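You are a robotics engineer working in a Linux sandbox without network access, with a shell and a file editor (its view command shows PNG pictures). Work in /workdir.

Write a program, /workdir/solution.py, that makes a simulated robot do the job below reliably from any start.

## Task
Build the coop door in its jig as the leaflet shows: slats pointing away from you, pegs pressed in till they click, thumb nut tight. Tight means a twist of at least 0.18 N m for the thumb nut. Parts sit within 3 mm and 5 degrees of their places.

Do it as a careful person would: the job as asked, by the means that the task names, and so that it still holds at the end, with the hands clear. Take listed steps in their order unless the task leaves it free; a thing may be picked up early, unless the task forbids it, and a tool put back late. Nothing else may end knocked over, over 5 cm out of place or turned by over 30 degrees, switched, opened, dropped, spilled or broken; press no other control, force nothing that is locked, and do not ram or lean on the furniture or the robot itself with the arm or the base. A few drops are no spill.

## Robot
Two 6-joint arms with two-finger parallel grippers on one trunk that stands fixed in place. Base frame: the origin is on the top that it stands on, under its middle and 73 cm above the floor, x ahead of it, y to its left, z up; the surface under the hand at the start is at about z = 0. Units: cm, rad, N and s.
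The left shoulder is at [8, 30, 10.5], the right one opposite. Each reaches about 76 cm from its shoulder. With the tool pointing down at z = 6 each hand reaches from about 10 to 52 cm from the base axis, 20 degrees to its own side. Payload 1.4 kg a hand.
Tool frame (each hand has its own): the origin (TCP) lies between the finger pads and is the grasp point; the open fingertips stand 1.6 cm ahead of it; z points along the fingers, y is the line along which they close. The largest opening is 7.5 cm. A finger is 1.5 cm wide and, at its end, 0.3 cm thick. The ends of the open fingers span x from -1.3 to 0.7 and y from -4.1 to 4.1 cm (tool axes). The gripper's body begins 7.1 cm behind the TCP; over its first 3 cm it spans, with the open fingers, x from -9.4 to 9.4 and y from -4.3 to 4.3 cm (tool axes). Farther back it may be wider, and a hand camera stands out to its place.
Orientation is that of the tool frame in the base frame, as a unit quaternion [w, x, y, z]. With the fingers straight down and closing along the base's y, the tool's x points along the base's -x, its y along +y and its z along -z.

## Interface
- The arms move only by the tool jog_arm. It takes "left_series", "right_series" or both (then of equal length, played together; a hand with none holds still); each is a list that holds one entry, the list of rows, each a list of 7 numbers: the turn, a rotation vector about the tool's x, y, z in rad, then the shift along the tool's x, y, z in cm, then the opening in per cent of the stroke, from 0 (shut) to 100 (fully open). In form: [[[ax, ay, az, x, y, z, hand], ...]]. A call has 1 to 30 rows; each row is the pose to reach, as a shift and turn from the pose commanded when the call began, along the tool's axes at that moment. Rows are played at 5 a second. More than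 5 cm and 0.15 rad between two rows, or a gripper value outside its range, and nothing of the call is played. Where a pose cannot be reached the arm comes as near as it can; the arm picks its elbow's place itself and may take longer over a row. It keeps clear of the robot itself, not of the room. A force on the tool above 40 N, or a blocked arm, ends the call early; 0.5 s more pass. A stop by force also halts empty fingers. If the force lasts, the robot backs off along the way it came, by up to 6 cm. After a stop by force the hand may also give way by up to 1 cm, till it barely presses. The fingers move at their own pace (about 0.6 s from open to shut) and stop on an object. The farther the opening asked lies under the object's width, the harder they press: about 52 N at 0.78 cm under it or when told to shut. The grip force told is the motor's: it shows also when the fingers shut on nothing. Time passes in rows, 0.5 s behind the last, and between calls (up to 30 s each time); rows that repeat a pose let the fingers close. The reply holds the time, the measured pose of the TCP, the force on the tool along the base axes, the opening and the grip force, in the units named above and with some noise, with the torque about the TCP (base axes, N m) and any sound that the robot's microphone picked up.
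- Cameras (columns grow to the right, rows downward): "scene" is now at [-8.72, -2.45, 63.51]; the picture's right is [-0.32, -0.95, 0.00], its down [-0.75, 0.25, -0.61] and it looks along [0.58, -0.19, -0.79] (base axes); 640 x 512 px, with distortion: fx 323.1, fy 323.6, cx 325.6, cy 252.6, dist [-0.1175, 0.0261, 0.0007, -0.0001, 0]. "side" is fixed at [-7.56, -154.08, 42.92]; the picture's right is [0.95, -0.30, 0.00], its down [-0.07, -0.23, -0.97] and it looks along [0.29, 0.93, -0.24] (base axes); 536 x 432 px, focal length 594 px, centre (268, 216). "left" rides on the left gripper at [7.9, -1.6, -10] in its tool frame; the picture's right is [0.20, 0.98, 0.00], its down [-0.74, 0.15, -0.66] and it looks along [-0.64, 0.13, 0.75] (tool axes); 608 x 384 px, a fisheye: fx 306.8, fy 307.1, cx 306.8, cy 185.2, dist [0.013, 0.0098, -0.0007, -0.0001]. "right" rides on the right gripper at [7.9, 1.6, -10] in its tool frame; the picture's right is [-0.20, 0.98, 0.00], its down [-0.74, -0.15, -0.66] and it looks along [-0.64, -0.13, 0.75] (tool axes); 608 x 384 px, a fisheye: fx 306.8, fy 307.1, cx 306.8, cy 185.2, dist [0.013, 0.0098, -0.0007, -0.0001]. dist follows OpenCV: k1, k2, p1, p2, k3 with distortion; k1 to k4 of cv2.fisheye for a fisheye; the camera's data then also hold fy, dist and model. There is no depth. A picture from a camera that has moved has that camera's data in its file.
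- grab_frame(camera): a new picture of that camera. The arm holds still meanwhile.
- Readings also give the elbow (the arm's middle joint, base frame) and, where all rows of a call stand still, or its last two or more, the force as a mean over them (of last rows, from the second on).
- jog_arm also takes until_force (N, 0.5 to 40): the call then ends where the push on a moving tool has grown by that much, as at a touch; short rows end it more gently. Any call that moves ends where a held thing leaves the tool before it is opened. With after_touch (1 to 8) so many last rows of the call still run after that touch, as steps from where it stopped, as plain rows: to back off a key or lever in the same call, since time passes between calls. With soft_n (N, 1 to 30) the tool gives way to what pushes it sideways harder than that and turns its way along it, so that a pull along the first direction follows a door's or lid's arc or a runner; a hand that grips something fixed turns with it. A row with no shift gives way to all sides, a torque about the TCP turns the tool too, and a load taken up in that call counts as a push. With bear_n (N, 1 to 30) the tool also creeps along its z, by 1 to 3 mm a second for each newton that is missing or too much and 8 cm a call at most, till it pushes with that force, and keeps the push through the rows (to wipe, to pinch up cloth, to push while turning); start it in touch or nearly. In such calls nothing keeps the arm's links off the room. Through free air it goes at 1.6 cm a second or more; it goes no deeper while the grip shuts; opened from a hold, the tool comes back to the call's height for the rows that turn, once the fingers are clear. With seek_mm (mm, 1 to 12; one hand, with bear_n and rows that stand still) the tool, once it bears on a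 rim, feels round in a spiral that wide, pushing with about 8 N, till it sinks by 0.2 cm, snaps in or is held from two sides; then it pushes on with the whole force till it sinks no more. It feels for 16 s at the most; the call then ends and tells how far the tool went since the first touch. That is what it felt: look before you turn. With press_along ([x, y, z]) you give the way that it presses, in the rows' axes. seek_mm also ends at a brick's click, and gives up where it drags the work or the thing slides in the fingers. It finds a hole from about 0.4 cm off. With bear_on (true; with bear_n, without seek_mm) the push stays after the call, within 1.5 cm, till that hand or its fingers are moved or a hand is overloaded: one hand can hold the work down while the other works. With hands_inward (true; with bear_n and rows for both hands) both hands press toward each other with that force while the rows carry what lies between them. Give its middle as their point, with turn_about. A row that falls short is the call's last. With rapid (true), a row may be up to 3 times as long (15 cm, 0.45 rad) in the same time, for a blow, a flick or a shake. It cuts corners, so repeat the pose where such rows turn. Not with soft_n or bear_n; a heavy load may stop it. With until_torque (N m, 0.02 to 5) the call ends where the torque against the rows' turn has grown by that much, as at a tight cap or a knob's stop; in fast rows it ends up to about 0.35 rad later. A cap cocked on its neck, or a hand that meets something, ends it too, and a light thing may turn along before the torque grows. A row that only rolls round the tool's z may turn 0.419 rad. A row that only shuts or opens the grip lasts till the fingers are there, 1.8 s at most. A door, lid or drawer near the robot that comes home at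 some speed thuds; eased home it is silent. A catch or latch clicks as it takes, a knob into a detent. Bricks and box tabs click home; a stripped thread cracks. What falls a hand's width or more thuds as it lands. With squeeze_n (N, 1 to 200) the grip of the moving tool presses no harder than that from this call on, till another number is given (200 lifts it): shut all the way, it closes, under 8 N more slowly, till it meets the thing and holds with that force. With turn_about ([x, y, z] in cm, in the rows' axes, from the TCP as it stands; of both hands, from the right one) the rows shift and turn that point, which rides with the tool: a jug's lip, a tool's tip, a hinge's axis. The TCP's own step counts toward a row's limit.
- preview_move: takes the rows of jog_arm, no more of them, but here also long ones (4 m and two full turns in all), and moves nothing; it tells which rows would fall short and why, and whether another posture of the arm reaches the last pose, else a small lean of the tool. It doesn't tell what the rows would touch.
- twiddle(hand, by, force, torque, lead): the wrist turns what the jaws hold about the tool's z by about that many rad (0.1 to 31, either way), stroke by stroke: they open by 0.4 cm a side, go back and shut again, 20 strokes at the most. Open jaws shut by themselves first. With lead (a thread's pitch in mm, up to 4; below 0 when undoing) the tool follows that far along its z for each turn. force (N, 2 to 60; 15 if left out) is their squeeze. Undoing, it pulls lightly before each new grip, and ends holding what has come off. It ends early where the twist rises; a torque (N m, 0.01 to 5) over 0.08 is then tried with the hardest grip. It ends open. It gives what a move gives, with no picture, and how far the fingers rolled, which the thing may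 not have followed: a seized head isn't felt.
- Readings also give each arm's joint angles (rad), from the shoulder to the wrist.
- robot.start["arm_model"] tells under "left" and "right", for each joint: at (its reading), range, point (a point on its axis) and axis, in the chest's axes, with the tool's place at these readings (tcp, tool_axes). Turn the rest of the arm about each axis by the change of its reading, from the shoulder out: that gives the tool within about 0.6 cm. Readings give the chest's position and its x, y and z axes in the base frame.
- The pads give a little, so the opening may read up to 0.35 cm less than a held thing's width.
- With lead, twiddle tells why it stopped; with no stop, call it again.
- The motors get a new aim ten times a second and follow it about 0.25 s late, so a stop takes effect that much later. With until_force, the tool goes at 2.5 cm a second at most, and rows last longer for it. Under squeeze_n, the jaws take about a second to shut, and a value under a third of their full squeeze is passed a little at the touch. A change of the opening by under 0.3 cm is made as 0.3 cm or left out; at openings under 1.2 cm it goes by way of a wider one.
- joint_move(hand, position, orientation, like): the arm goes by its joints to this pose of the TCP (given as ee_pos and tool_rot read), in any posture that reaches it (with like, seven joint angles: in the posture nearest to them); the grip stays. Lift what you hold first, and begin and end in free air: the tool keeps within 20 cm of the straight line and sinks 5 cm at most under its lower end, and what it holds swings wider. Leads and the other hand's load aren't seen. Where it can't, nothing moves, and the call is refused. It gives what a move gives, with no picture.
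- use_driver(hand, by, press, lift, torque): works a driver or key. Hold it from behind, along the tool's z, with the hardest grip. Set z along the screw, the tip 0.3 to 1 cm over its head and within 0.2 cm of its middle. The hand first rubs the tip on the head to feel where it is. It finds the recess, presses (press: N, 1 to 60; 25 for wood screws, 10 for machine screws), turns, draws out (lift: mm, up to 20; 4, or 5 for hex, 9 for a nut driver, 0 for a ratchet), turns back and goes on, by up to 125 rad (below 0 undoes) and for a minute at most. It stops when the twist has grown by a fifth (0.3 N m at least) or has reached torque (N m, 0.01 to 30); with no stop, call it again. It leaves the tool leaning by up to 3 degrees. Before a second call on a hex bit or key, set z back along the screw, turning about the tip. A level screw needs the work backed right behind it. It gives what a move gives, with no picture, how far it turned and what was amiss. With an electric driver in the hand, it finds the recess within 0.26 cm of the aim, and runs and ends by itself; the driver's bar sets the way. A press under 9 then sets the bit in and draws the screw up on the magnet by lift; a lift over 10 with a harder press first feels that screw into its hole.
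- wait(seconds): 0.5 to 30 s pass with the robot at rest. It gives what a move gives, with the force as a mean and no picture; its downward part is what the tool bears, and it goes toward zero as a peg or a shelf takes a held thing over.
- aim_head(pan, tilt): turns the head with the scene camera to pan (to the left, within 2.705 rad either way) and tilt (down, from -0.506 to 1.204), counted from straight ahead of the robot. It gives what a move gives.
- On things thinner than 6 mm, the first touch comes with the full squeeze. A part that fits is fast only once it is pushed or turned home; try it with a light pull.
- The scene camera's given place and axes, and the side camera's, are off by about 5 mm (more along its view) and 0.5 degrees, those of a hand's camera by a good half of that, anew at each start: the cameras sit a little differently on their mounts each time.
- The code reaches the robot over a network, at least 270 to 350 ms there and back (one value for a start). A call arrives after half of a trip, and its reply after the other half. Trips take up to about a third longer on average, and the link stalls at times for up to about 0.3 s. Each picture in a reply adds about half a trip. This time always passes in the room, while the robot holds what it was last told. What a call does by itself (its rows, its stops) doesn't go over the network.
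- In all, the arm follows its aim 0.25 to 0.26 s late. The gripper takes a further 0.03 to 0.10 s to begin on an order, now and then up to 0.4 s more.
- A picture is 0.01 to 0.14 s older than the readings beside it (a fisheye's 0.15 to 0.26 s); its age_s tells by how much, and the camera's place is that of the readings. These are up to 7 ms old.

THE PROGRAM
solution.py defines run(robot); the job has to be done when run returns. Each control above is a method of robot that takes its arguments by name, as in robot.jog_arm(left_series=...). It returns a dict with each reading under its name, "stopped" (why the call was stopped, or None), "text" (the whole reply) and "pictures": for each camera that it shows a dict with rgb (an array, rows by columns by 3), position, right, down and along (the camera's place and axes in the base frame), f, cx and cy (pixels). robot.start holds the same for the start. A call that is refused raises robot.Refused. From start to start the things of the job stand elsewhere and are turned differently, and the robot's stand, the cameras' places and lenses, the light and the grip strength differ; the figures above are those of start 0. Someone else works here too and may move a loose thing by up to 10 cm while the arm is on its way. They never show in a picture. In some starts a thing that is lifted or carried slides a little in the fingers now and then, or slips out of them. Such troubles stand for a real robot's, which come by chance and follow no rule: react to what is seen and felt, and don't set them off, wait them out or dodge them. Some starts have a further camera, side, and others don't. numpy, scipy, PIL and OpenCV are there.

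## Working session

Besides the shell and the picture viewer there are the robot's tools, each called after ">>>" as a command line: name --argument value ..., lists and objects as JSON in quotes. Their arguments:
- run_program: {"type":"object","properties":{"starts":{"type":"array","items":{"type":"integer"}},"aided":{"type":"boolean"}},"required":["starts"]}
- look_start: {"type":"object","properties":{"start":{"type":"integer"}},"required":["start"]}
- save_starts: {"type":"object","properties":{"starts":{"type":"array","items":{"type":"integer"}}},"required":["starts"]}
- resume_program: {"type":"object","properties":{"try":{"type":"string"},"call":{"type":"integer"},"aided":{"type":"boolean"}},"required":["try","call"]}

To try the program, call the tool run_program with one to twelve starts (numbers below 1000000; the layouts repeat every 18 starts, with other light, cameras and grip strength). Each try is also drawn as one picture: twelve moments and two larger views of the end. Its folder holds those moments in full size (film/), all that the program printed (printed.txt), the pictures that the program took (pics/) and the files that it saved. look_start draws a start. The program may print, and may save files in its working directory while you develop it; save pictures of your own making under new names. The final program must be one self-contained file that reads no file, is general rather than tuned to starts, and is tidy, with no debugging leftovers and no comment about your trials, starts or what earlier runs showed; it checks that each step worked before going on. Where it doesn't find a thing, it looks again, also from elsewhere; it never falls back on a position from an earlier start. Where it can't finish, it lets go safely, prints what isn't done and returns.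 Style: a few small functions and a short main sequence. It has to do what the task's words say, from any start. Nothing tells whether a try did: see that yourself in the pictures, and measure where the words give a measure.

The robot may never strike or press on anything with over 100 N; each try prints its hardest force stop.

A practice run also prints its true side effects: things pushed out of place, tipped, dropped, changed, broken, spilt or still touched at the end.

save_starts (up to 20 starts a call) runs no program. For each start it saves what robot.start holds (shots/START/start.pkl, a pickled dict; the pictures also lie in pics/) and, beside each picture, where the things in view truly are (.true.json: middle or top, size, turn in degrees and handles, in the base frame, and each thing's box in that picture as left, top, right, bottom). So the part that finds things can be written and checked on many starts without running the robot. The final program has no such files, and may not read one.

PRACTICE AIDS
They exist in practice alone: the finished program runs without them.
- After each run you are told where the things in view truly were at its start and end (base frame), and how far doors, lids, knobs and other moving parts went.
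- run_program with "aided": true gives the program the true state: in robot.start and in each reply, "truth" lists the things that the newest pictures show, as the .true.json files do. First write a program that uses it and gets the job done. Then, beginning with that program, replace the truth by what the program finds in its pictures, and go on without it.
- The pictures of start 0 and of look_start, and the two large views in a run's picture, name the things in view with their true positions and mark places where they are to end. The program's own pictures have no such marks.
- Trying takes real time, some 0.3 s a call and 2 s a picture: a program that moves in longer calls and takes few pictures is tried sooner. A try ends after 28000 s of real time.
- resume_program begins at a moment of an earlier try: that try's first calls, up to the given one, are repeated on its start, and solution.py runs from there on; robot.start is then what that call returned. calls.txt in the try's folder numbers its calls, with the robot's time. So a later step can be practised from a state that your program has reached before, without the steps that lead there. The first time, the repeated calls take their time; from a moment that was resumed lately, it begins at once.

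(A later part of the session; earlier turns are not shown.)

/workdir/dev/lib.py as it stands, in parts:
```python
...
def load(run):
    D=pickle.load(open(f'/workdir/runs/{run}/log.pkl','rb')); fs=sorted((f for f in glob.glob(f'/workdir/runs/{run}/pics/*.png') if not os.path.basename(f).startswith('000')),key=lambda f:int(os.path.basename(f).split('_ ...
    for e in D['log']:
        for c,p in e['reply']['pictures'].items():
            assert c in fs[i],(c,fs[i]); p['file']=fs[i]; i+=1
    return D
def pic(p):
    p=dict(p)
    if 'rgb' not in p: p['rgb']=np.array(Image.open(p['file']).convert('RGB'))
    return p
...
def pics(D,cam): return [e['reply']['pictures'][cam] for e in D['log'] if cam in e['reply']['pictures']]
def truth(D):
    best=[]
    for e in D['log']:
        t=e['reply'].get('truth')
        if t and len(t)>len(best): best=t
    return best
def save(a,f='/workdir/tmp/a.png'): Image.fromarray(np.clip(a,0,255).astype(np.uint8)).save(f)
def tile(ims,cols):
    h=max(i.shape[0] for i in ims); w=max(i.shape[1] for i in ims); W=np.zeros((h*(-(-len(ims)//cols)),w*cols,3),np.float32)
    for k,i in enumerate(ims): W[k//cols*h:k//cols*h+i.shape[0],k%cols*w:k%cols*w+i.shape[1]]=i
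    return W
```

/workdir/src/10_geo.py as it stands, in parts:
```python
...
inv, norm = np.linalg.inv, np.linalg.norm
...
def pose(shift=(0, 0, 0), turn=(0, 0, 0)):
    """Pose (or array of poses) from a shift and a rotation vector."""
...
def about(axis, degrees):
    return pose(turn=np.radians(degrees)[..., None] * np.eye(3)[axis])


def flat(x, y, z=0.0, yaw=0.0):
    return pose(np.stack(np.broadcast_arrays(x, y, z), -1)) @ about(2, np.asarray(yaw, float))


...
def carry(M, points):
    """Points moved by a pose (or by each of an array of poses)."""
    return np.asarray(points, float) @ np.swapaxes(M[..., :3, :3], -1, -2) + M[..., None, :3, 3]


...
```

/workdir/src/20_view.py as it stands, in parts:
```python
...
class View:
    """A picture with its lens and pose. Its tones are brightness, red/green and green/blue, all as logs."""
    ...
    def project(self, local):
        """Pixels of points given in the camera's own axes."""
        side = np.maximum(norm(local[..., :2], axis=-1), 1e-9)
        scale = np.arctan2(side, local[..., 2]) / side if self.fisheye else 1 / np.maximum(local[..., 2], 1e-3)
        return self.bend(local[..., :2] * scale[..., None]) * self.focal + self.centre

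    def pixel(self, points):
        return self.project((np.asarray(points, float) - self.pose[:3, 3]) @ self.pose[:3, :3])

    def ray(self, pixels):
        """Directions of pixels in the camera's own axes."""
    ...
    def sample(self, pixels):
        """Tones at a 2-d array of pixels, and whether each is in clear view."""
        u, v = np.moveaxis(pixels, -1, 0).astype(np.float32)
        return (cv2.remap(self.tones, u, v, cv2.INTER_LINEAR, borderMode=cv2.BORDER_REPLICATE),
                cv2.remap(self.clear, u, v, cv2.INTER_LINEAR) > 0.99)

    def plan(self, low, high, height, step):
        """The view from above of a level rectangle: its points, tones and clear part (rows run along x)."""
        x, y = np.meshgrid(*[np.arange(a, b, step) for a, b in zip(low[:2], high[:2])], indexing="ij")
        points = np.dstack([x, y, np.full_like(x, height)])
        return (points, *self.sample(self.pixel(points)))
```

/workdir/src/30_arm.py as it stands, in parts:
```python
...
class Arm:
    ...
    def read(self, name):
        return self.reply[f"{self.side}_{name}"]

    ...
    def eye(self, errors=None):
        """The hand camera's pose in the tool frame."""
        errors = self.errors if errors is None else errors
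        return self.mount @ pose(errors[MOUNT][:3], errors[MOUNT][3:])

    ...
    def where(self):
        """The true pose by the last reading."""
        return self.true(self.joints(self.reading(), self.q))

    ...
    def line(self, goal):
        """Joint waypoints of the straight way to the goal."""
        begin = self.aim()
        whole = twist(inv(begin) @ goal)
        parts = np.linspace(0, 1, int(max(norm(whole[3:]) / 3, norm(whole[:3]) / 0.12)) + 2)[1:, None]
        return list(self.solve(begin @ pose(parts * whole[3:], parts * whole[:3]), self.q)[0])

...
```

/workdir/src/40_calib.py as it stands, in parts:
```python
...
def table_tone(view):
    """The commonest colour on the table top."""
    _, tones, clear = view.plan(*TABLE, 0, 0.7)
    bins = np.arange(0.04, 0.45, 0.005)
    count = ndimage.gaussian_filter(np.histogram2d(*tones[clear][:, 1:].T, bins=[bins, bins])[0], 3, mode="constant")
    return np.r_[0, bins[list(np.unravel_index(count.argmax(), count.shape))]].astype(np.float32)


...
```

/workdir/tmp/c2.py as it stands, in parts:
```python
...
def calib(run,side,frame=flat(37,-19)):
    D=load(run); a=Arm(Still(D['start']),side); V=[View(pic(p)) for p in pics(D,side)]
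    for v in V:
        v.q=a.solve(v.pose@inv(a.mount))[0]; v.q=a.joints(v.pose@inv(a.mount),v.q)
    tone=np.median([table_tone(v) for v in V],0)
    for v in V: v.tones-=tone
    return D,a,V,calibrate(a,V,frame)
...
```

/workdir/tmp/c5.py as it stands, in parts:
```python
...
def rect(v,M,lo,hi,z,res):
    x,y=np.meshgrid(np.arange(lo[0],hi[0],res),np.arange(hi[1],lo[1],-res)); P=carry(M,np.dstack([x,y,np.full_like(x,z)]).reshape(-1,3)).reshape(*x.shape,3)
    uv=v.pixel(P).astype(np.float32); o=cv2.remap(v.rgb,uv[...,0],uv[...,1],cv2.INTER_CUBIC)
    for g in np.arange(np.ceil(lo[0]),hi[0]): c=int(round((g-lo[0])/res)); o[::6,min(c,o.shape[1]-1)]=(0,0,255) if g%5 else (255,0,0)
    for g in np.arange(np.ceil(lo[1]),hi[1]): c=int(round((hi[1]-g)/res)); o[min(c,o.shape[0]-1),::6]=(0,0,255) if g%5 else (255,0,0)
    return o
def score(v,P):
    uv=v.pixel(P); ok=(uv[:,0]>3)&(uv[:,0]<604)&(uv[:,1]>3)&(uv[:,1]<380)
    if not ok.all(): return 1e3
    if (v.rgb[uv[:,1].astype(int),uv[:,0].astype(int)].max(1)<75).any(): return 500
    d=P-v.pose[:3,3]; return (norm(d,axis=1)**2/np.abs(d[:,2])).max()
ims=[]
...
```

View /workdir/tmp/a.png

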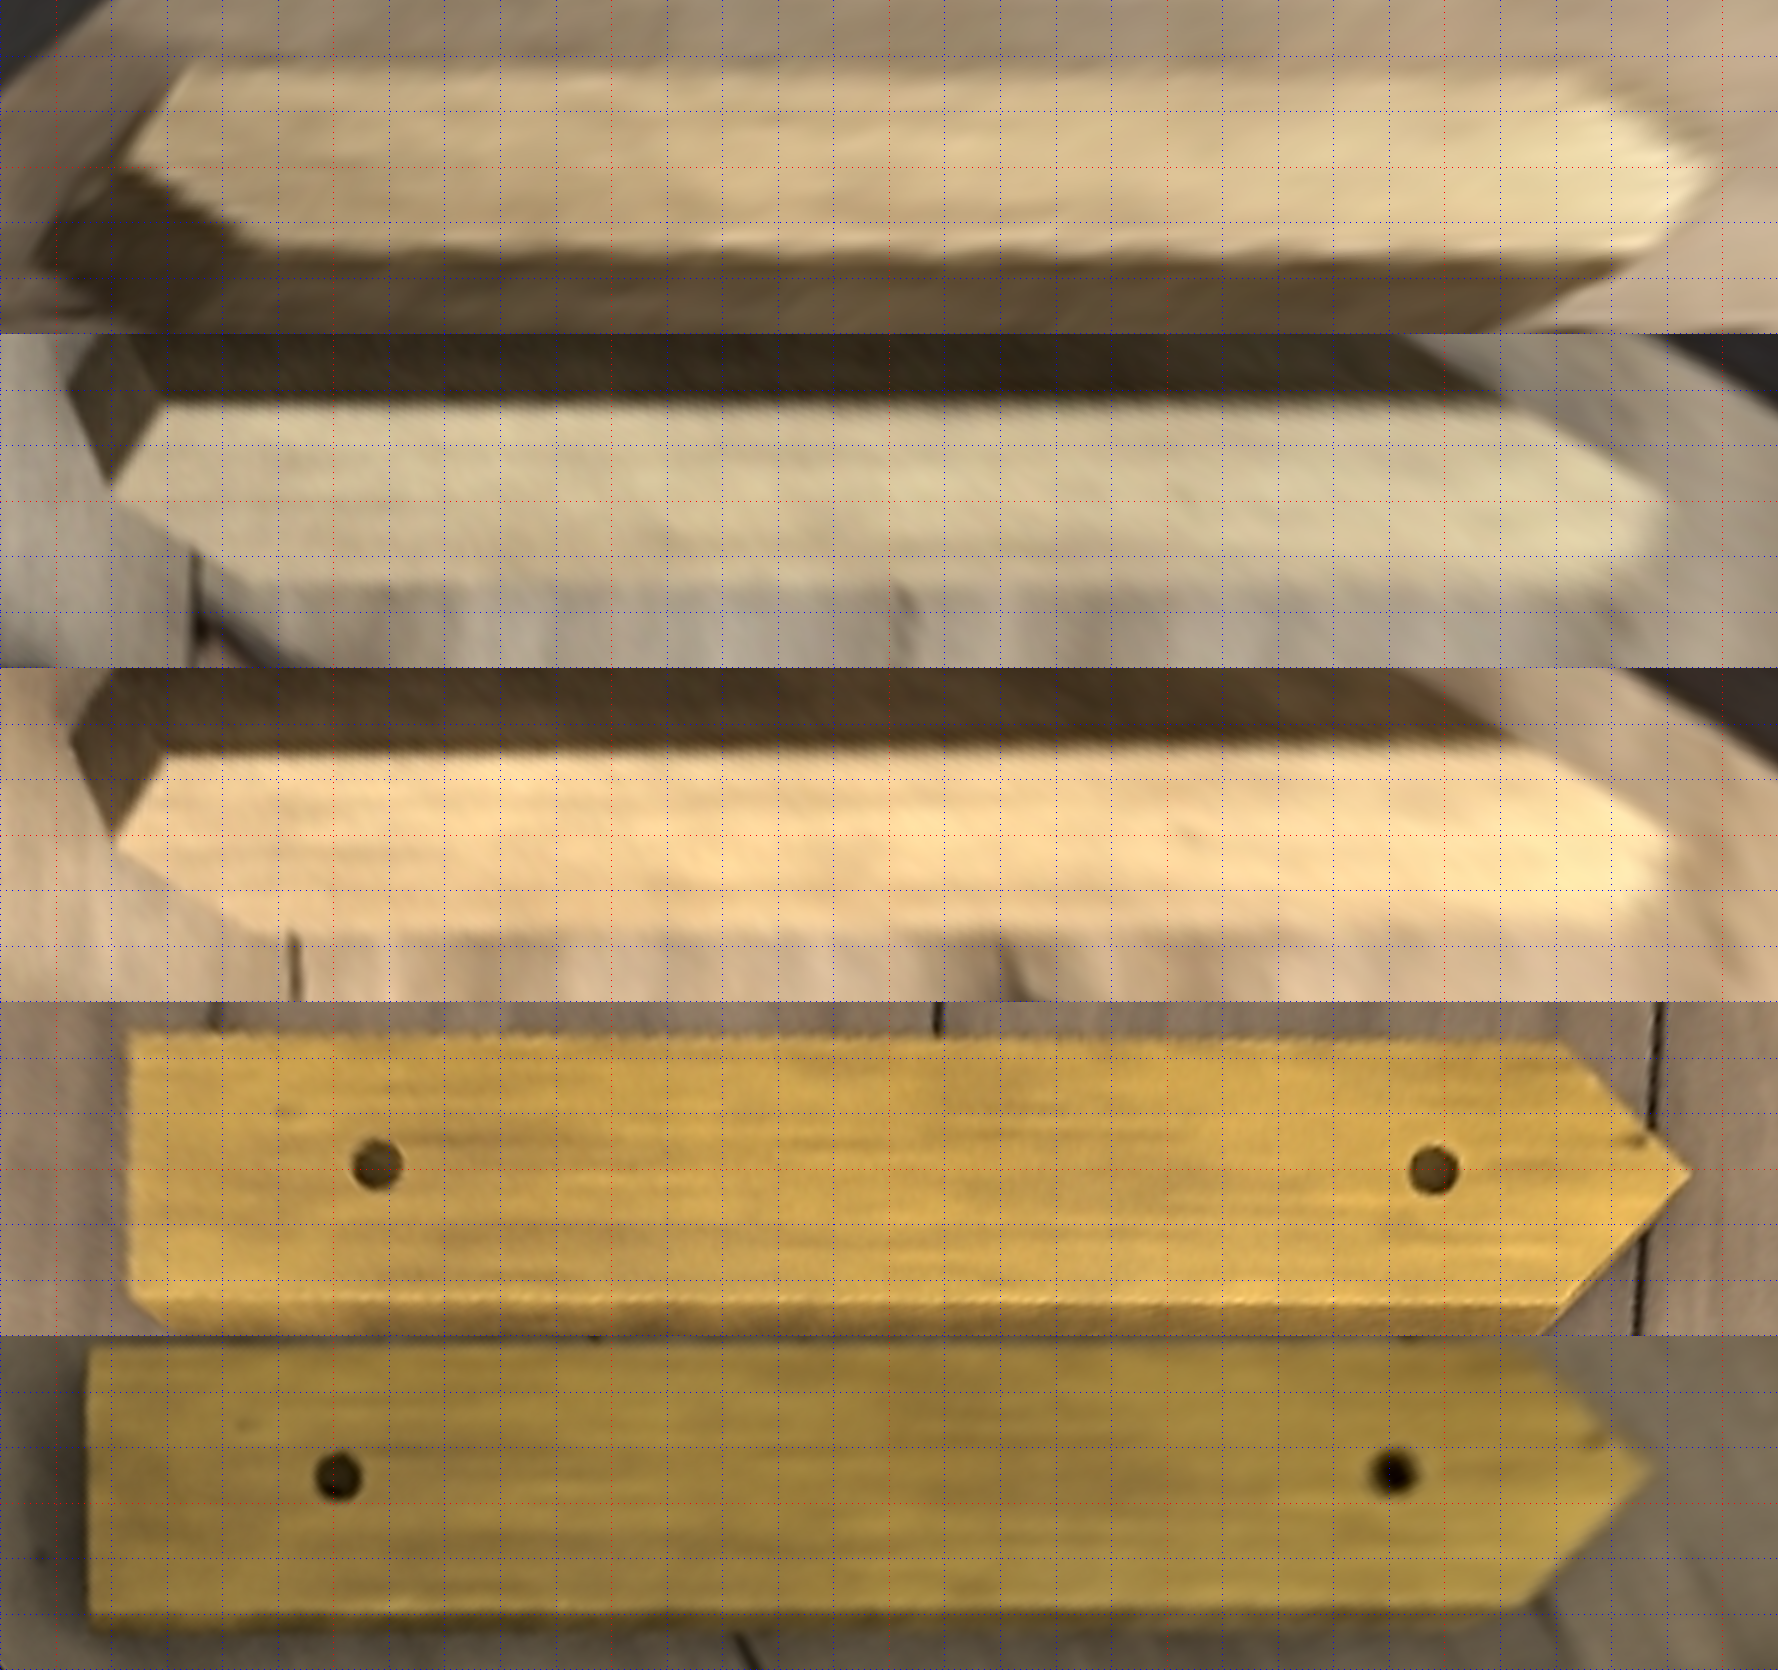

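```bash
cd /workdir && cat > tmp/c6.py <<'E'
exec(open('/workdir/tmp/c5.py').read().split("if __name__=='__main__':\n  for run,side,name")[0])
big=[]
for run in('009_start2','009_start16'):
    D,a,V,_=calib(run,'right')
    for name,z,off,n in(('wooden peg',.65,0,4),('button',1.2,90,1),('nut',1.6,0,1)):
        L=[]
        for t in truth(D):
            if name in t['name']:
                M=flat(*t['centre'][:2],0,t['yaw']+off); P=carry(M,[[x,y,0] for x in(-3,3) for y in(-3,3)])
                L.append(min([(score(v,P),i,M) for i,v in enumerate(V)],key=lambda c:c[0]))
        for s,i,M in sorted(L,key=lambda c:c[0])[:n]: print(name,s,carry(inv(M),[V[i].pose[:3,3]])); ims.append(rect(V[i],M,(-3.7,-3),(3.7,3),z,.0165))
    if run=='009_start2':
        big=[rect(V[i],flat(37,-19),(-21,-21),(17,21),z,.0425) for i,z in((4,3.4),(0,0))]
save(np.vstack([tile(ims,4)[:,:1780],tile(big,2)[:,:1780]]))
E
python3 tmp/c6.py
```

```text
wooden peg 34.3529823752673 [[10.92  6.04 21.59]]
wooden peg 34.778215878809036 [[-7.72 10.16 21.18]]
wooden peg 47.57049480032819 [[ 4.26 18.74 17.44]]
wooden peg 48.34917348205697 [[  8.2  -18.41  23.26]]
button 45.02404707314985 [[-15.08  10.17  19.96]]
nut 43.53857999775385 [[-16.35  -6.82  19.96]]
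wooden peg 28.4485354363246 [[-8.1   1.27 22.02]]
wooden peg 33.11707758020511 [[ -3.1  -11.39  22.02]]
wooden peg 35.436093329823166 [[-10.74   7.61  21.27]]
wooden peg 36.92707789609745 [[  5.83 -13.12  20.24]]
button 37.40664901634877 [[10.07  9.96 22.02]]
nut 49.13482384831137 [[16.72 -9.79 17.42]]
```

View /workdir/tmp/a.png

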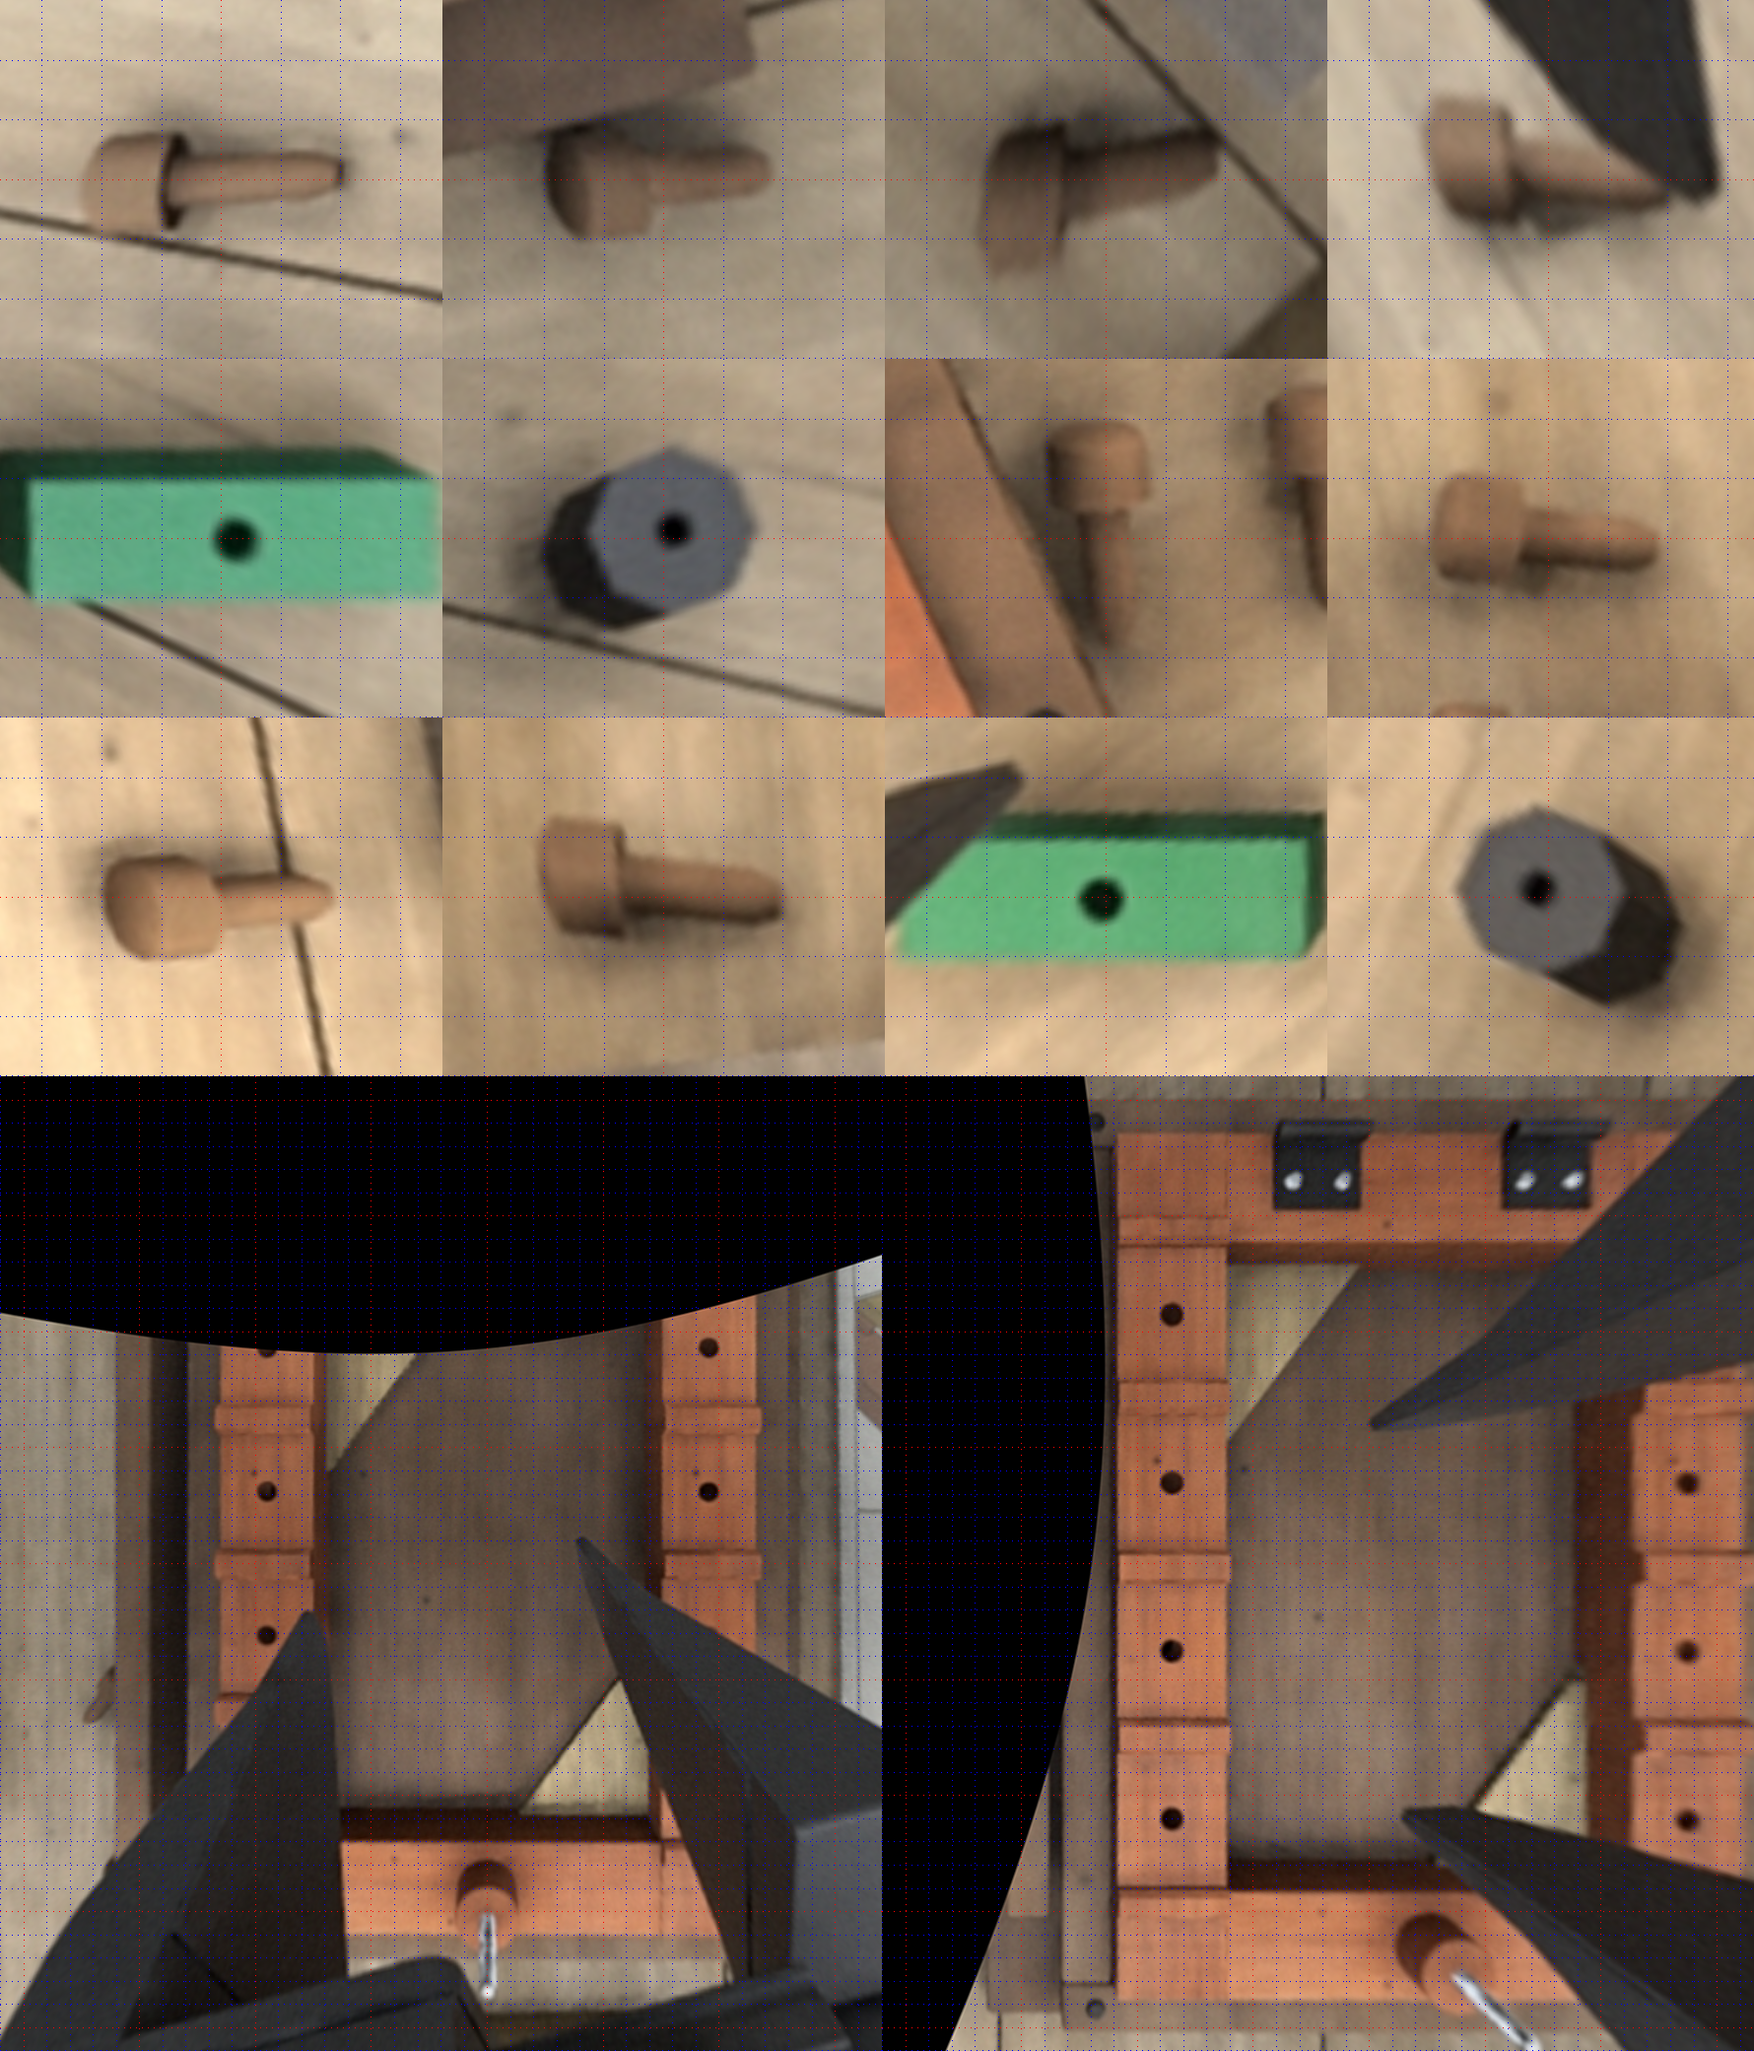

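```bash
cd /workdir && cat > tmp/c7.py <<'E'
exec(open('/workdir/tmp/c2.py').read().split("if __name__")[0])
D,a,V,_=calib('009_start2','right'); v=V[0]; X=a.eye()
img=np.percentile([w.rgb for w in V],75,axis=0).astype(np.float32)
def back(px,axis,val):
    d=v.ray(px)@X[:3,:3].T; return X[:3,3]+d*((val-X[axis,3])/d[:,axis])[:,None]
m=img.mean(2)<95
rows=[135,145,165,175,190,210,230,250,270,290,310]
for r in rows:
    c=np.nonzero(m[r,60:560])[0]+60; R=c[c>340]; L=c[c<300]; s=str(r)
    if len(R): s+=f" R outer {back([[R.max(),r]],0,.7)[0]} inner {back([[R.min(),r]],1,3.75)[0]}"
    if len(L): s+=f" L outer {back([[L.min(),r]],0,.7)[0]} inner {back([[L.max(),r]],1,-3.75)[0]}"
    print(s)
save(cv2.resize(img[110:,90:560]**.7*6,None,fx=3.5,fy=3.5,interpolation=cv2.INTER_CUBIC))
E
python3 tmp/c7.py
```

```text
135 R outer [0.7  4.06 0.78] inner [0.4  3.75 1.34]
145 R outer [0.7  4.19 0.02] inner [-0.19  3.75  1.45]
165 R outer [ 0.7   4.43 -1.32] inner [-0.93  3.75  0.93] L outer [ 0.7  -4.01  0.91] inner [ 0.41 -3.75  1.2 ]
175 R outer [ 0.7   4.68 -1.94] inner [-1.02  3.75  0.35] L outer [ 0.7  -4.13  0.24] inner [-0.22 -3.75  1.24]
190 R outer [ 0.7   5.   -2.79] inner [-1.56  3.75 -0.03] L outer [ 0.7  -4.31 -0.68] inner [-0.74 -3.75  0.76]
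210 R outer [ 0.7   5.42 -3.79] inner [-1.99  3.75 -0.83] L outer [ 0.7  -4.58 -1.78] inner [-1.35 -3.75  0.06]
230 R outer [ 0.7   5.79 -4.7 ] inner [-2.36  3.75 -1.64] L outer [ 0.7  -4.99 -2.75] inner [-1.94 -3.75 -0.66]
250 R outer [ 0.7   6.15 -5.53] inner [-2.86  3.75 -2.32] L outer [ 0.7  -5.35 -3.66] inner [-2.5  -3.75 -1.39]
270 R outer [ 0.7   6.18 -6.22] inner [-3.11  3.75 -3.16] L outer [ 0.7  -5.75 -4.51] inner [-3.04 -3.75 -2.12]
290 R outer [ 0.7   4.47 -6.38] inner [-3.49  3.75 -3.88] L outer [ 0.7  -5.97 -5.33] inner [-3.56 -3.75 -2.87]
310 R outer [ 0.7   3.88 -6.81] inner [-4.04  3.75 -4.53] L outer [ 0.7  -5.96 -6.1 ] inner [-4.06 -3.75 -3.64]
```

View /workdir/tmp/a.png

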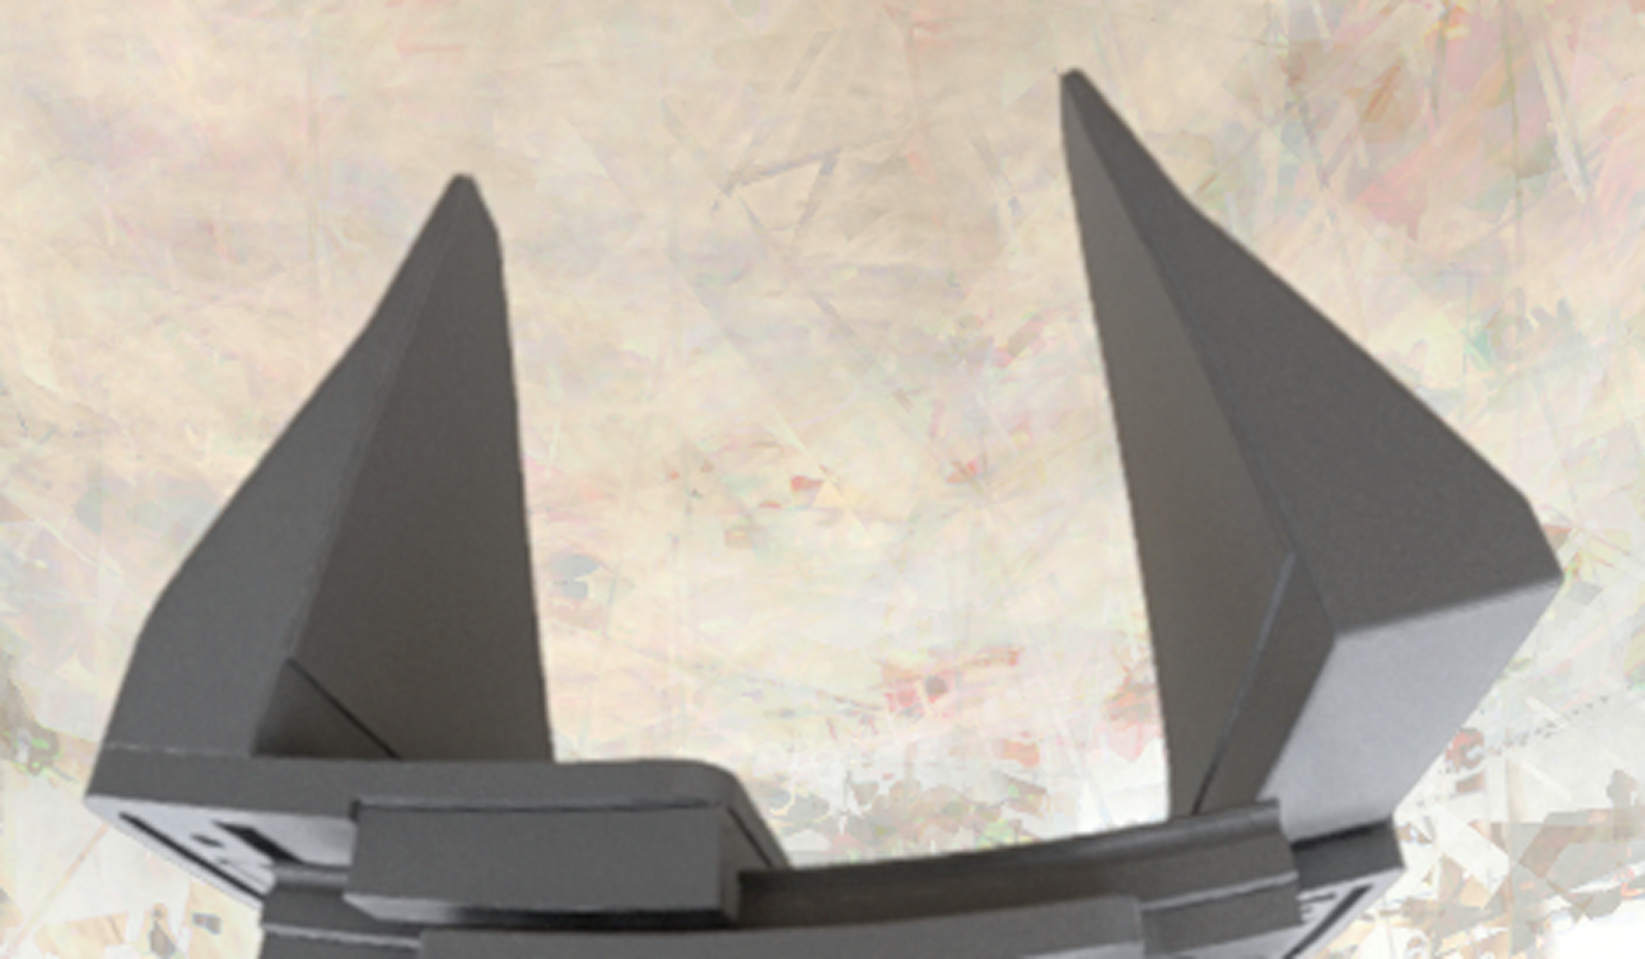

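```bash
cd /workdir && cat > src/15_things.py <<'E'
# ---------------------------------------------------------------- the things, each in its own axes as it lies

def prism(outline, low, high):
    return np.array([[x, y, z] for z in (low, high) for x, y in outline], float)


def box(xs, ys, zs):
    return np.array([[x, y, z] for x in xs for y in ys for z in zs], float)


def circle(radius, corners=16):
    return radius * np.stack([f(np.arange(corners) * 2 * np.pi / corners) for f in (np.cos, np.sin)], 1)


def ramp(value, none, full):
    return np.clip((value - none) / (full - none), 0, 1)


class Kind:
    """A kind of thing: its convex pieces, its holes and its colour as red and yellow beyond the table's."""

    def __init__(self, name, pieces, colour, likeness, period=180, holes=()):
        self.name, self.pieces, self.likeness, self.period = name, pieces, likeness, period
        self.colour, self.holes = np.array(colour, np.float32), np.reshape(holes, (-1, 3))
        self.points = np.concatenate(pieces)
        self.length, self.width, self.height = np.ptp(self.points, axis=0)


TABLE = np.array([[-4, -79], [74, 42]])
FRAME_TOP, SLAT_THICK, BLOCK_TOP = 3.4, 1.2, 2.2
DOOR_TOP, BRACE_SEAT, BOSS_TOP, STUD_TOP = FRAME_TOP + SLAT_THICK, 1.8, 4.7, 7.4
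GROOVES = 6.2 * (np.arange(4) - 1.5)
HOLES = np.array([[x, y, FRAME_TOP] for x in (9.5, -9.5) for y in GROOVES])
STUD = (0, -14)
JIG = [box((-13.8, 13.8), (-18.3, 18.3), (0, 3)), box((-16.7, -13), (-18.3, 18.3), (0, 1.3)),
       box((-15.7, -14), (-14.5, 14.5), (0, 4.3)), box((-11.5, 11.5), (-16, 16), (0, 3.7)),
       box((-7, 7), (13, 16.6), (0, 4.8)), box((-1.3, 1.3), (-15.3, -12.7), (0, BOSS_TOP)),
       box((-0.3, 0.3), (-14.3, -13.7), (0, STUD_TOP))]

# An upright peg has its tip at the origin. A lying one rests on its head's rim and on its shank, tip ahead.
UPRIGHT_PEG = [prism(circle(0.8), 2.6, 3.8), np.r_[prism(circle(0.4), 0.6, 2.6), prism(circle(0.22), 0, 0.01)]]
PEG_LYING = flat(1.87, 0, 0.29) @ about(1, -79.0)

BRACE = Kind("brace", [prism([(-14.05, 0), (-13.05, 1.6), (11.5, 1.6), (14.05, 0), (13.05, -1.6), (-11.5, -1.6)], 0, 1.6)],
             (-0.01, 0.1), lambda red, yellow: ramp(yellow - red, 0.025, 0.075) * ramp(yellow, 0.34, 0.26) * ramp(red, -0.25, -0.15))
SLAT = Kind("slat", [prism([(-14, -2.4), (-14, 2.4), (11.76, 2.4), (14.16, 0), (11.76, -2.4)], 0, SLAT_THICK)],
            (0.06, 0.5), lambda red, yellow: ramp(yellow - abs(red), 0.17, 0.3), 360, [(-9.5, 0, SLAT_THICK), (9.5, 0, SLAT_THICK)])
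PEG = Kind("peg", [carry(PEG_LYING, piece) for piece in UPRIGHT_PEG],
           (0.12, 0.05), lambda red, yellow: ramp(red, 0.03, 0.085) * ramp(red, 0.34, 0.26) * ramp(yellow, 0.3, 0.2), 360)
BUTTON = Kind("turn button", [box((-3.4, 3.4), (-1, 1), (0, 1.2))],
              (-0.7, 0.1), lambda red, yellow: ramp(red, -0.25, -0.4), 180, [(0, 0, 1.2)])
NUT = Kind("thumb nut", [prism(circle(1.4, 8), 0, 1.6)],
           (-0.15, -0.25), lambda red, yellow: ramp(red + yellow, -0.14, -0.26) * ramp(red, -0.4, -0.3), 45, [(0, 0, 1.6)])
BLOCK = Kind("peg block", [box((-8, 8), (-4.25, 4.25), (0, BLOCK_TOP))],
             (-0.07, -0.12), lambda red, yellow: ramp(red + yellow, -0.04, -0.12) * ramp(red + yellow, -0.45, -0.33))
KINDS = [BRACE, SLAT, PEG, BUTTON, NUT, BLOCK]


E
cat > src/50_find.py <<'E'
# ---------------------------------------------------------------- finding things

LYING = np.array([3, 3, 0, 0, 0, 0.5])      # how far a fit may shift and turn a thing that lies flat


def outline(view, pieces, M):
    """Points on a thing's outline as the camera sees it (in the thing's axes), with their outward picture normals."""
    eye, points, normals = view.pose[:3, 3], [], []
    shadows = [((carry(M, p) - eye)[:, :2] / np.maximum(eye[2] - carry(M, p)[:, 2:], 0.1)).astype(np.float32) for p in pieces]
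    spacing = np.clip(np.ptp(np.concatenate(pieces)) / 30, 0.2, 0.6)
    for piece, shadow in zip(pieces, shadows):
        hull = piece[cv2.convexHull(shadow, returnPoints=False)[:, 0]]
        for a, b in zip(hull, np.roll(hull, -1, 0)):
            count = int(np.ceil(norm(b - a) / spacing))
            for point in a + (b - a) * ((np.arange(count) + 0.5) / count)[:, None]:
                way = carry(M, [point])[0] - eye
                if not any(cv2.pointPolygonTest(cv2.convexHull(other), tuple(way[:2] / max(-way[2], 0.1)), False) > 0
                           for other in shadows if other is not shadow):
                    points.append(point)
                    normals.append((b - a) / norm(b - a))
    points = np.array(points)
    along = view.pixel(carry(M, points + 0.01 * np.array(normals))) - view.pixel(carry(M, points))
    return points, along[:, ::-1] * [-1, 1] / norm(along, axis=1, keepdims=True)


def find_edges(view, kind, pixels, normals, reach):
    """How far out along each normal the kind's colour ends, whether that place is in view and whether it ends there."""
    steps = np.arange(-np.ceil(reach) - 3, np.ceil(reach) + 3.1, 0.5)
    tones, clear = view.sample(pixels[:, None] + steps[:, None] * normals[:, None])
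    inside = tones[:, :3, 1:].mean(1)
    alike = clear[:, 0] & (kind.likeness(*inside.T) > 0.5)
    own = np.median(inside[alike], 0) if alike.sum() > 3 else kind.colour
    contrast = own - tones[:, -3:, 1:].mean(1)
    contrast = np.where(clear[:, -1:] & (norm(contrast, axis=1, keepdims=True) > 0.04), contrast, kind.colour)
    size = np.maximum(norm(contrast, axis=1), 0.06)
    drop = -ndimage.gaussian_filter1d((tones[..., 1:] * contrast[:, None]).sum(2) / size[:, None] ** 2, 2, axis=1, order=1)
    clear = ndimage.minimum_filter1d(clear, 7, axis=1)
    rows, at = np.arange(len(pixels)), (drop * clear * np.exp(-0.5 * (steps / reach) ** 2))[:, 4:-4].argmax(1) + 4
    before, peak, after = (drop[rows, at + i] for i in (-1, 0, 1))
    shift = steps[at] + 0.5 * np.clip((after - before) / np.maximum(2 * (2 * peak - before - after), 1e-9), -1, 1)
    within = kind.likeness(*(sum(tones[rows, np.maximum(at - i, 0), 1:] for i in (4, 5, 6)) / 3).T)
    return shift, clear[:, len(steps) // 2], clear[rows, at] & (peak > 0.04) & (within > 0.3)


def find_hole(view, M, reach=0.7, step=0.04):
    """The middle of a dark round hole near the origin of M, in its plane; None if none is in clear view."""
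    x, y = np.mgrid[-reach - 0.8:reach + 0.8:step, -reach - 0.8:reach + 0.8:step]
    points = carry(M, np.dstack([x, y, 0 * x]))
    tones, clear = view.sample(view.pixel(points))
    light, r = np.exp(tones[..., 0]), np.hypot(*np.ogrid[-19:20, -19:20]) * step
    core, ring = (cv2.filter2D(light, -1, np.float32(part / part.sum())) for part in (r < 0.35, (r > 0.55) & (r < 0.75)))
    best = np.unravel_index(np.where(np.hypot(x, y) < reach, core / ring, 9).argmin(), x.shape)
    away = np.hypot(x - x[best], y - y[best])
    if core[best] > 0.65 * ring[best] or not clear[away < 0.7].all():
        return None
    dark = ramp(light, 0.8 * ring[best], 0.5 * (ring[best] + core[best])) * (away < 0.62)
    return (points * dark[..., None]).sum((0, 1)) / dark.sum()


def fit_pose(view, kind, guess, freedom=LYING, reaches=(1.0, 0.5, 0.25, 0.15)):
    """Moves a thing's pose till its outline and holes lie on the picture's.

    Returns the pose, the share of the outline in view, and the share of that which the picture bears out.
    """
    x, M = np.zeros(6), guess
    for reach in reaches:
        points, normals = outline(view, kind.pieces, M)
        pixels = view.pixel(carry(M, points))
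        scale = view.focal[0] / np.median(norm(carry(M, points) - view.pose[:3, 3], axis=1))
        shift, shown, found = find_edges(view, kind, pixels, normals, max(reach * scale, 2))
        if found.sum() < 6:
            return M, shown.mean(), 0.0
        targets = (pixels + shift[:, None] * normals)[found]
        holes = [(hole, find_hole(view, M @ pose(hole))) for hole in kind.holes if reach < 0.3]
        holes = np.reshape([pair for pair in holes if pair[1] is not None], (-1, 2, 3))

        def residuals(x):
            M = guess @ pose(*(x * freedom).reshape(2, 3))
            edges = ((view.pixel(carry(M, points[found])) - targets) * normals[found]).sum(1)
            edges /= (1 + (edges / max(0.8, 0.4 * reach * scale)) ** 2) ** 0.25
            return np.r_[edges, 8 * (view.pixel(carry(M, holes[:, 0])) - view.pixel(holes[:, 1])).ravel(), x]

        x = least_squares(residuals, x, max_nfev=8).x
        M = guess @ pose(*(x * freedom).reshape(2, 3))
    agreed = (np.abs(residuals(x)[:found.sum()]) < 1.1) & shown[found]
    return M, shown.mean(), agreed.sum() / max(shown.sum(), 1)


def candidates(view, kind, level):
    """Rough poses at which the kind's footprint matches its colour in the view from above."""
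    step, eye = np.clip(kind.width / 8, 0.2, 0.5), view.pose[:3, 3]
    reach = 2.2 * (eye[2] - level)
    low, high = np.maximum(TABLE[0], eye[:2] - reach), np.minimum(TABLE[1], eye[:2] + reach)
    points, tones, clear = view.plan(low, high, level + kind.height / 2, step)
    clear &= norm(points[..., :2] - eye[:2], axis=2) < reach
    votes = np.float32((kind.likeness(tones[..., 1], tones[..., 2]) - 0.4) * clear)
    half = int((kind.length / 2 + 2.5) / step)
    yaws = np.arange(0, 360 if kind is PEG else min(kind.period, 180), min(45, 140 / kind.length))
    scores = []
    for yaw in yaws:
        shape = np.zeros((2 * half + 1,) * 2, np.uint8)
        for piece in kind.pieces:
            corners = carry(flat(0, 0, 0, yaw), piece)[:, 1::-1] / step + half
            cv2.fillConvexPoly(shape, cv2.convexHull(np.int32(16 * corners)), 1, shift=4)
        away = ndimage.distance_transform_edt(1 - shape) * step
        ring = (away > 0.3) & (away < 0.4 + 3 * step)
        scores.append(cv2.filter2D(votes, -1, np.float32(shape / shape.sum() - ring / ring.sum()), borderType=cv2.BORDER_CONSTANT))
    best, turn, found = np.max(scores, 0), np.argmax(scores, 0), []
    while best.max() > 0.38 and len(found) < 12:
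        at = np.unravel_index(best.argmax(), best.shape)
        found.append(flat(*points[at][:2], level, yaws[turn[at]]))
        local = np.abs(carry(inv(found[-1]), points))
        best[(local[..., 0] < 0.5 * kind.length + 0.5) & (local[..., 1] < 0.5 * kind.width + 0.8)] = 0
    return found


def find(view, kind, level=0.0):
    """The poses of all things of this kind that lie at the level in good view."""
    found = []
    for guess in candidates(view, kind, level):
        fits = [fit_pose(view, kind, guess @ about(2, turn)) for turn in np.arange(0.0, kind.period, 180)]
        M, shown, agreed = max(fits, key=lambda fit: fit[2])
        if shown > 0.55 and agreed > 0.6 and all(norm(M[:3, 3] - other[:3, 3]) > 0.8 * kind.width for other in found):
            found.append(M)
    return found


E
python3 - <<'E'
s=open('/workdir/src/20_view.py').read()
s=s.rstrip('\n')+'''

    def hide(self, points, margin=2):
        """Marks what lies behind the convex hull of these points as out of view."""
        points = np.asarray(points)
        local = carry(inv(self.pose), (points[:, None] + np.linspace(0, 1, 5)[:, None, None, None] * (points - points[:, None])).reshape(-1, 3))
        local = local[local[:, 2] > (0.05 if self.fisheye else 0.4) * norm(local, axis=1)]
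        if len(local):
            hull = cv2.convexHull(np.int32(self.project(local)))
            cv2.fillConvexPoly(self.clear, hull, 0)
            cv2.polylines(self.clear, [hull], True, 0, 2 * margin)


'''
open('/workdir/src/20_view.py','w').write(s)
E
cat > src/25_hand.py <<'E'
# ---------------------------------------------------------------- the hand's shape, in the tool frame

# Cuts through a finger: z, and there its ends along x and its thickness.
FINGER = np.array([[1.6, -0.3, 0.7, 0.25], [0.8, -0.95, 0.7, 0.35], [0, -1.5, 0.7, 0.47], [-1.3, -2.4, 0.7, 0.72],
                   [-2.4, -3.6, 0.7, 1.15], [-3.5, -5.5, 0.7, 1.6], [-5.2, -9.4, 0.7, 2.3], [-7, -9.4, 0.7, 2.4]])


def finger_points(opening, across=2):
    """Points on both fingers, by finger and cut."""
    return np.array([[[[x, side * (opening / 2 + y), z] for x in np.linspace(back, front, across) for y in (0, thick)]
                      for z, back, front, thick in FINGER] for side in (-1, 1)])


def hide_hand(view, hand, opening):
    for finger in finger_points(opening):
        for cuts in (finger[:4], finger[3:]):
            view.hide(carry(hand, cuts.reshape(-1, 3)))
    view.clear[int(0.8 * len(view.clear)):] = 0


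E
cat > tmp/f1.py <<'E'
exec(open('/workdir/tmp/c2.py').read().split("if __name__")[0])
OUT={}
for run in('009_start2','009_start16','009_start17','009_start8'):
    for side in('left','right'):
        D,a,V,_=calib(run,side)
        for v in V:
            hide_hand(v,v.pose@inv(a.eye()),7.5)
            for b in JIG: v.hide(carry(flat(37,-19),b))
        OUT[run,side]=(V,truth(D))
    S=[View(pic(p)) for p in pics(D,'scene')]
    for v in S:
        v.tones-=table_tone(v)
        for b in JIG: v.hide(carry(flat(37,-19),b))
    OUT[run,'scene']=(S,truth(D))
pickle.dump(OUT,open('tmp/views.pkl','wb'))
E
python3 tmp/f1.py; cat > tmp/f2.py <<'E'
exec(open('/workdir/dev/lib.py').read())
OUT=pickle.load(open('tmp/views.pkl','rb'))
OFF={'slat':90,'turn button':90}
def tp(T,kind): return [flat(*t['centre'][:2],0,t['yaw']+OFF.get(kind.name,0)) for t in T if t['name'].endswith(kind.name)]
def draw(v,kind,M,im,col):
    p,n=outline(v,kind.pieces,M)
    for (u,w),d in zip(v.pixel(carry(M,p)),n): cv2.line(im,(int(u),int(w)),(int(u+3*d[0]),int(w+3*d[1])),col)
if __name__=='__main__':
  for kind in KINDS:
    for key,(V,T) in OUT.items():
        C=[]
        for v in V:
            for M in tp(T,kind):
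                t,c=v.sample(v.pixel(carry(M,kind.points.mean(0)*[1,1,1.5]+np.random.uniform(-.3,.3,(20,3))*[kind.length if kind is not PEG else 1,kind.width,0]+([-.7,0,0] if kind is PEG else 0)))[None])
                if c.all() and (key[1]=='scene' or norm(M[:3,3]-v.pose[:3,3])<36): C.append(np.median(t[0],0))
        if C: print(kind.name,key,len(C),np.median(C,0)[1:],end=' | ')
    print()
E
python3 tmp/f2.py | sed 's/009_start//g'
```

```text
brace ('2', 'right') 2 [-0.01  0.08] | brace ('2', 'scene') 2 [-0.02  0.07] | brace ('16', 'right') 2 [0.01 0.08] | brace ('16', 'scene') 2 [-0.04  0.06] | brace ('17', 'scene') 2 [-0.    0.07] | brace ('8', 'right') 4 [0.01 0.09] | brace ('8', 'scene') 2 [0.01 0.08] | 
slat ('2', 'left') 9 [0.08 0.47] | slat ('2', 'right') 1 [0.08 0.48] | slat ('2', 'scene') 8 [0.09 0.49] | slat ('16', 'left') 16 [0.07 0.47] | slat ('16', 'right') 1 [0.09 0.48] | slat ('16', 'scene') 8 [0.08 0.48] | slat ('17', 'left') 9 [0.09 0.47] | slat ('17', 'right') 2 [0.1  0.47] | slat ('17', 'scene') 8 [0.09 0.48] | slat ('8', 'left') 15 [0.08 0.47] | slat ('8', 'right') 1 [0.08 0.47] | slat ('8', 'scene') 8 [0.08 0.46] | 
peg ('2', 'right') 27 [0.11 0.06] | peg ('2', 'scene') 14 [0.01 0.  ] | peg ('16', 'right') 25 [0.12 0.06] | peg ('16', 'scene') 14 [0.08 0.05] | peg ('17', 'right') 38 [0.11 0.06] | peg ('17', 'scene') 16 [0.09 0.05] | peg ('8', 'right') 44 [0.12 0.06] | peg ('8', 'scene') 14 [0.09 0.04] | 
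turn button ('2', 'right') 3 [-0.62  0.1 ] | turn button ('2', 'scene') 2 [-0.12 -0.19] | turn button ('16', 'right') 6 [-0.72  0.15] | turn button ('16', 'scene') 2 [-0.67  0.13] | turn button ('17', 'right') 1 [-0.7   0.15] | turn button ('17', 'scene') 2 [-0.66  0.14] | turn button ('8', 'right') 2 [-0.76  0.16] | turn button ('8', 'scene') 2 [-0.12 -0.18] | 
thumb nut ('2', 'right') 4 [-0.1  -0.17] | thumb nut ('2', 'scene') 2 [-0.01 -0.03] | thumb nut ('16', 'right') 4 [-0.1  -0.18] | thumb nut ('16', 'scene') 2 [-0.06 -0.13] | thumb nut ('17', 'right') 2 [-0.11 -0.2 ] | thumb nut ('17', 'scene') 2 [-0.11 -0.2 ] | thumb nut ('8', 'right') 5 [-0.12 -0.2 ] | thumb nut ('8', 'scene') 1 [-0.11 -0.2 ] | 
peg block ('2', 'right') 3 [-0.04 -0.09] | peg block ('2', 'scene') 2 [-0.04 -0.09] | peg block ('16', 'right') 2 [-0.04 -0.09] | peg block ('16', 'scene') 2 [-0.05 -0.1 ] | peg block ('17', 'right') 3 [-0.04 -0.09] | peg block ('17', 'scene') 2 [-0.05 -0.1 ] | peg block ('8', 'right') 3 [-0.04 -0.09] | peg block ('8', 'scene') 2 [-0.04 -0.09] | 
```

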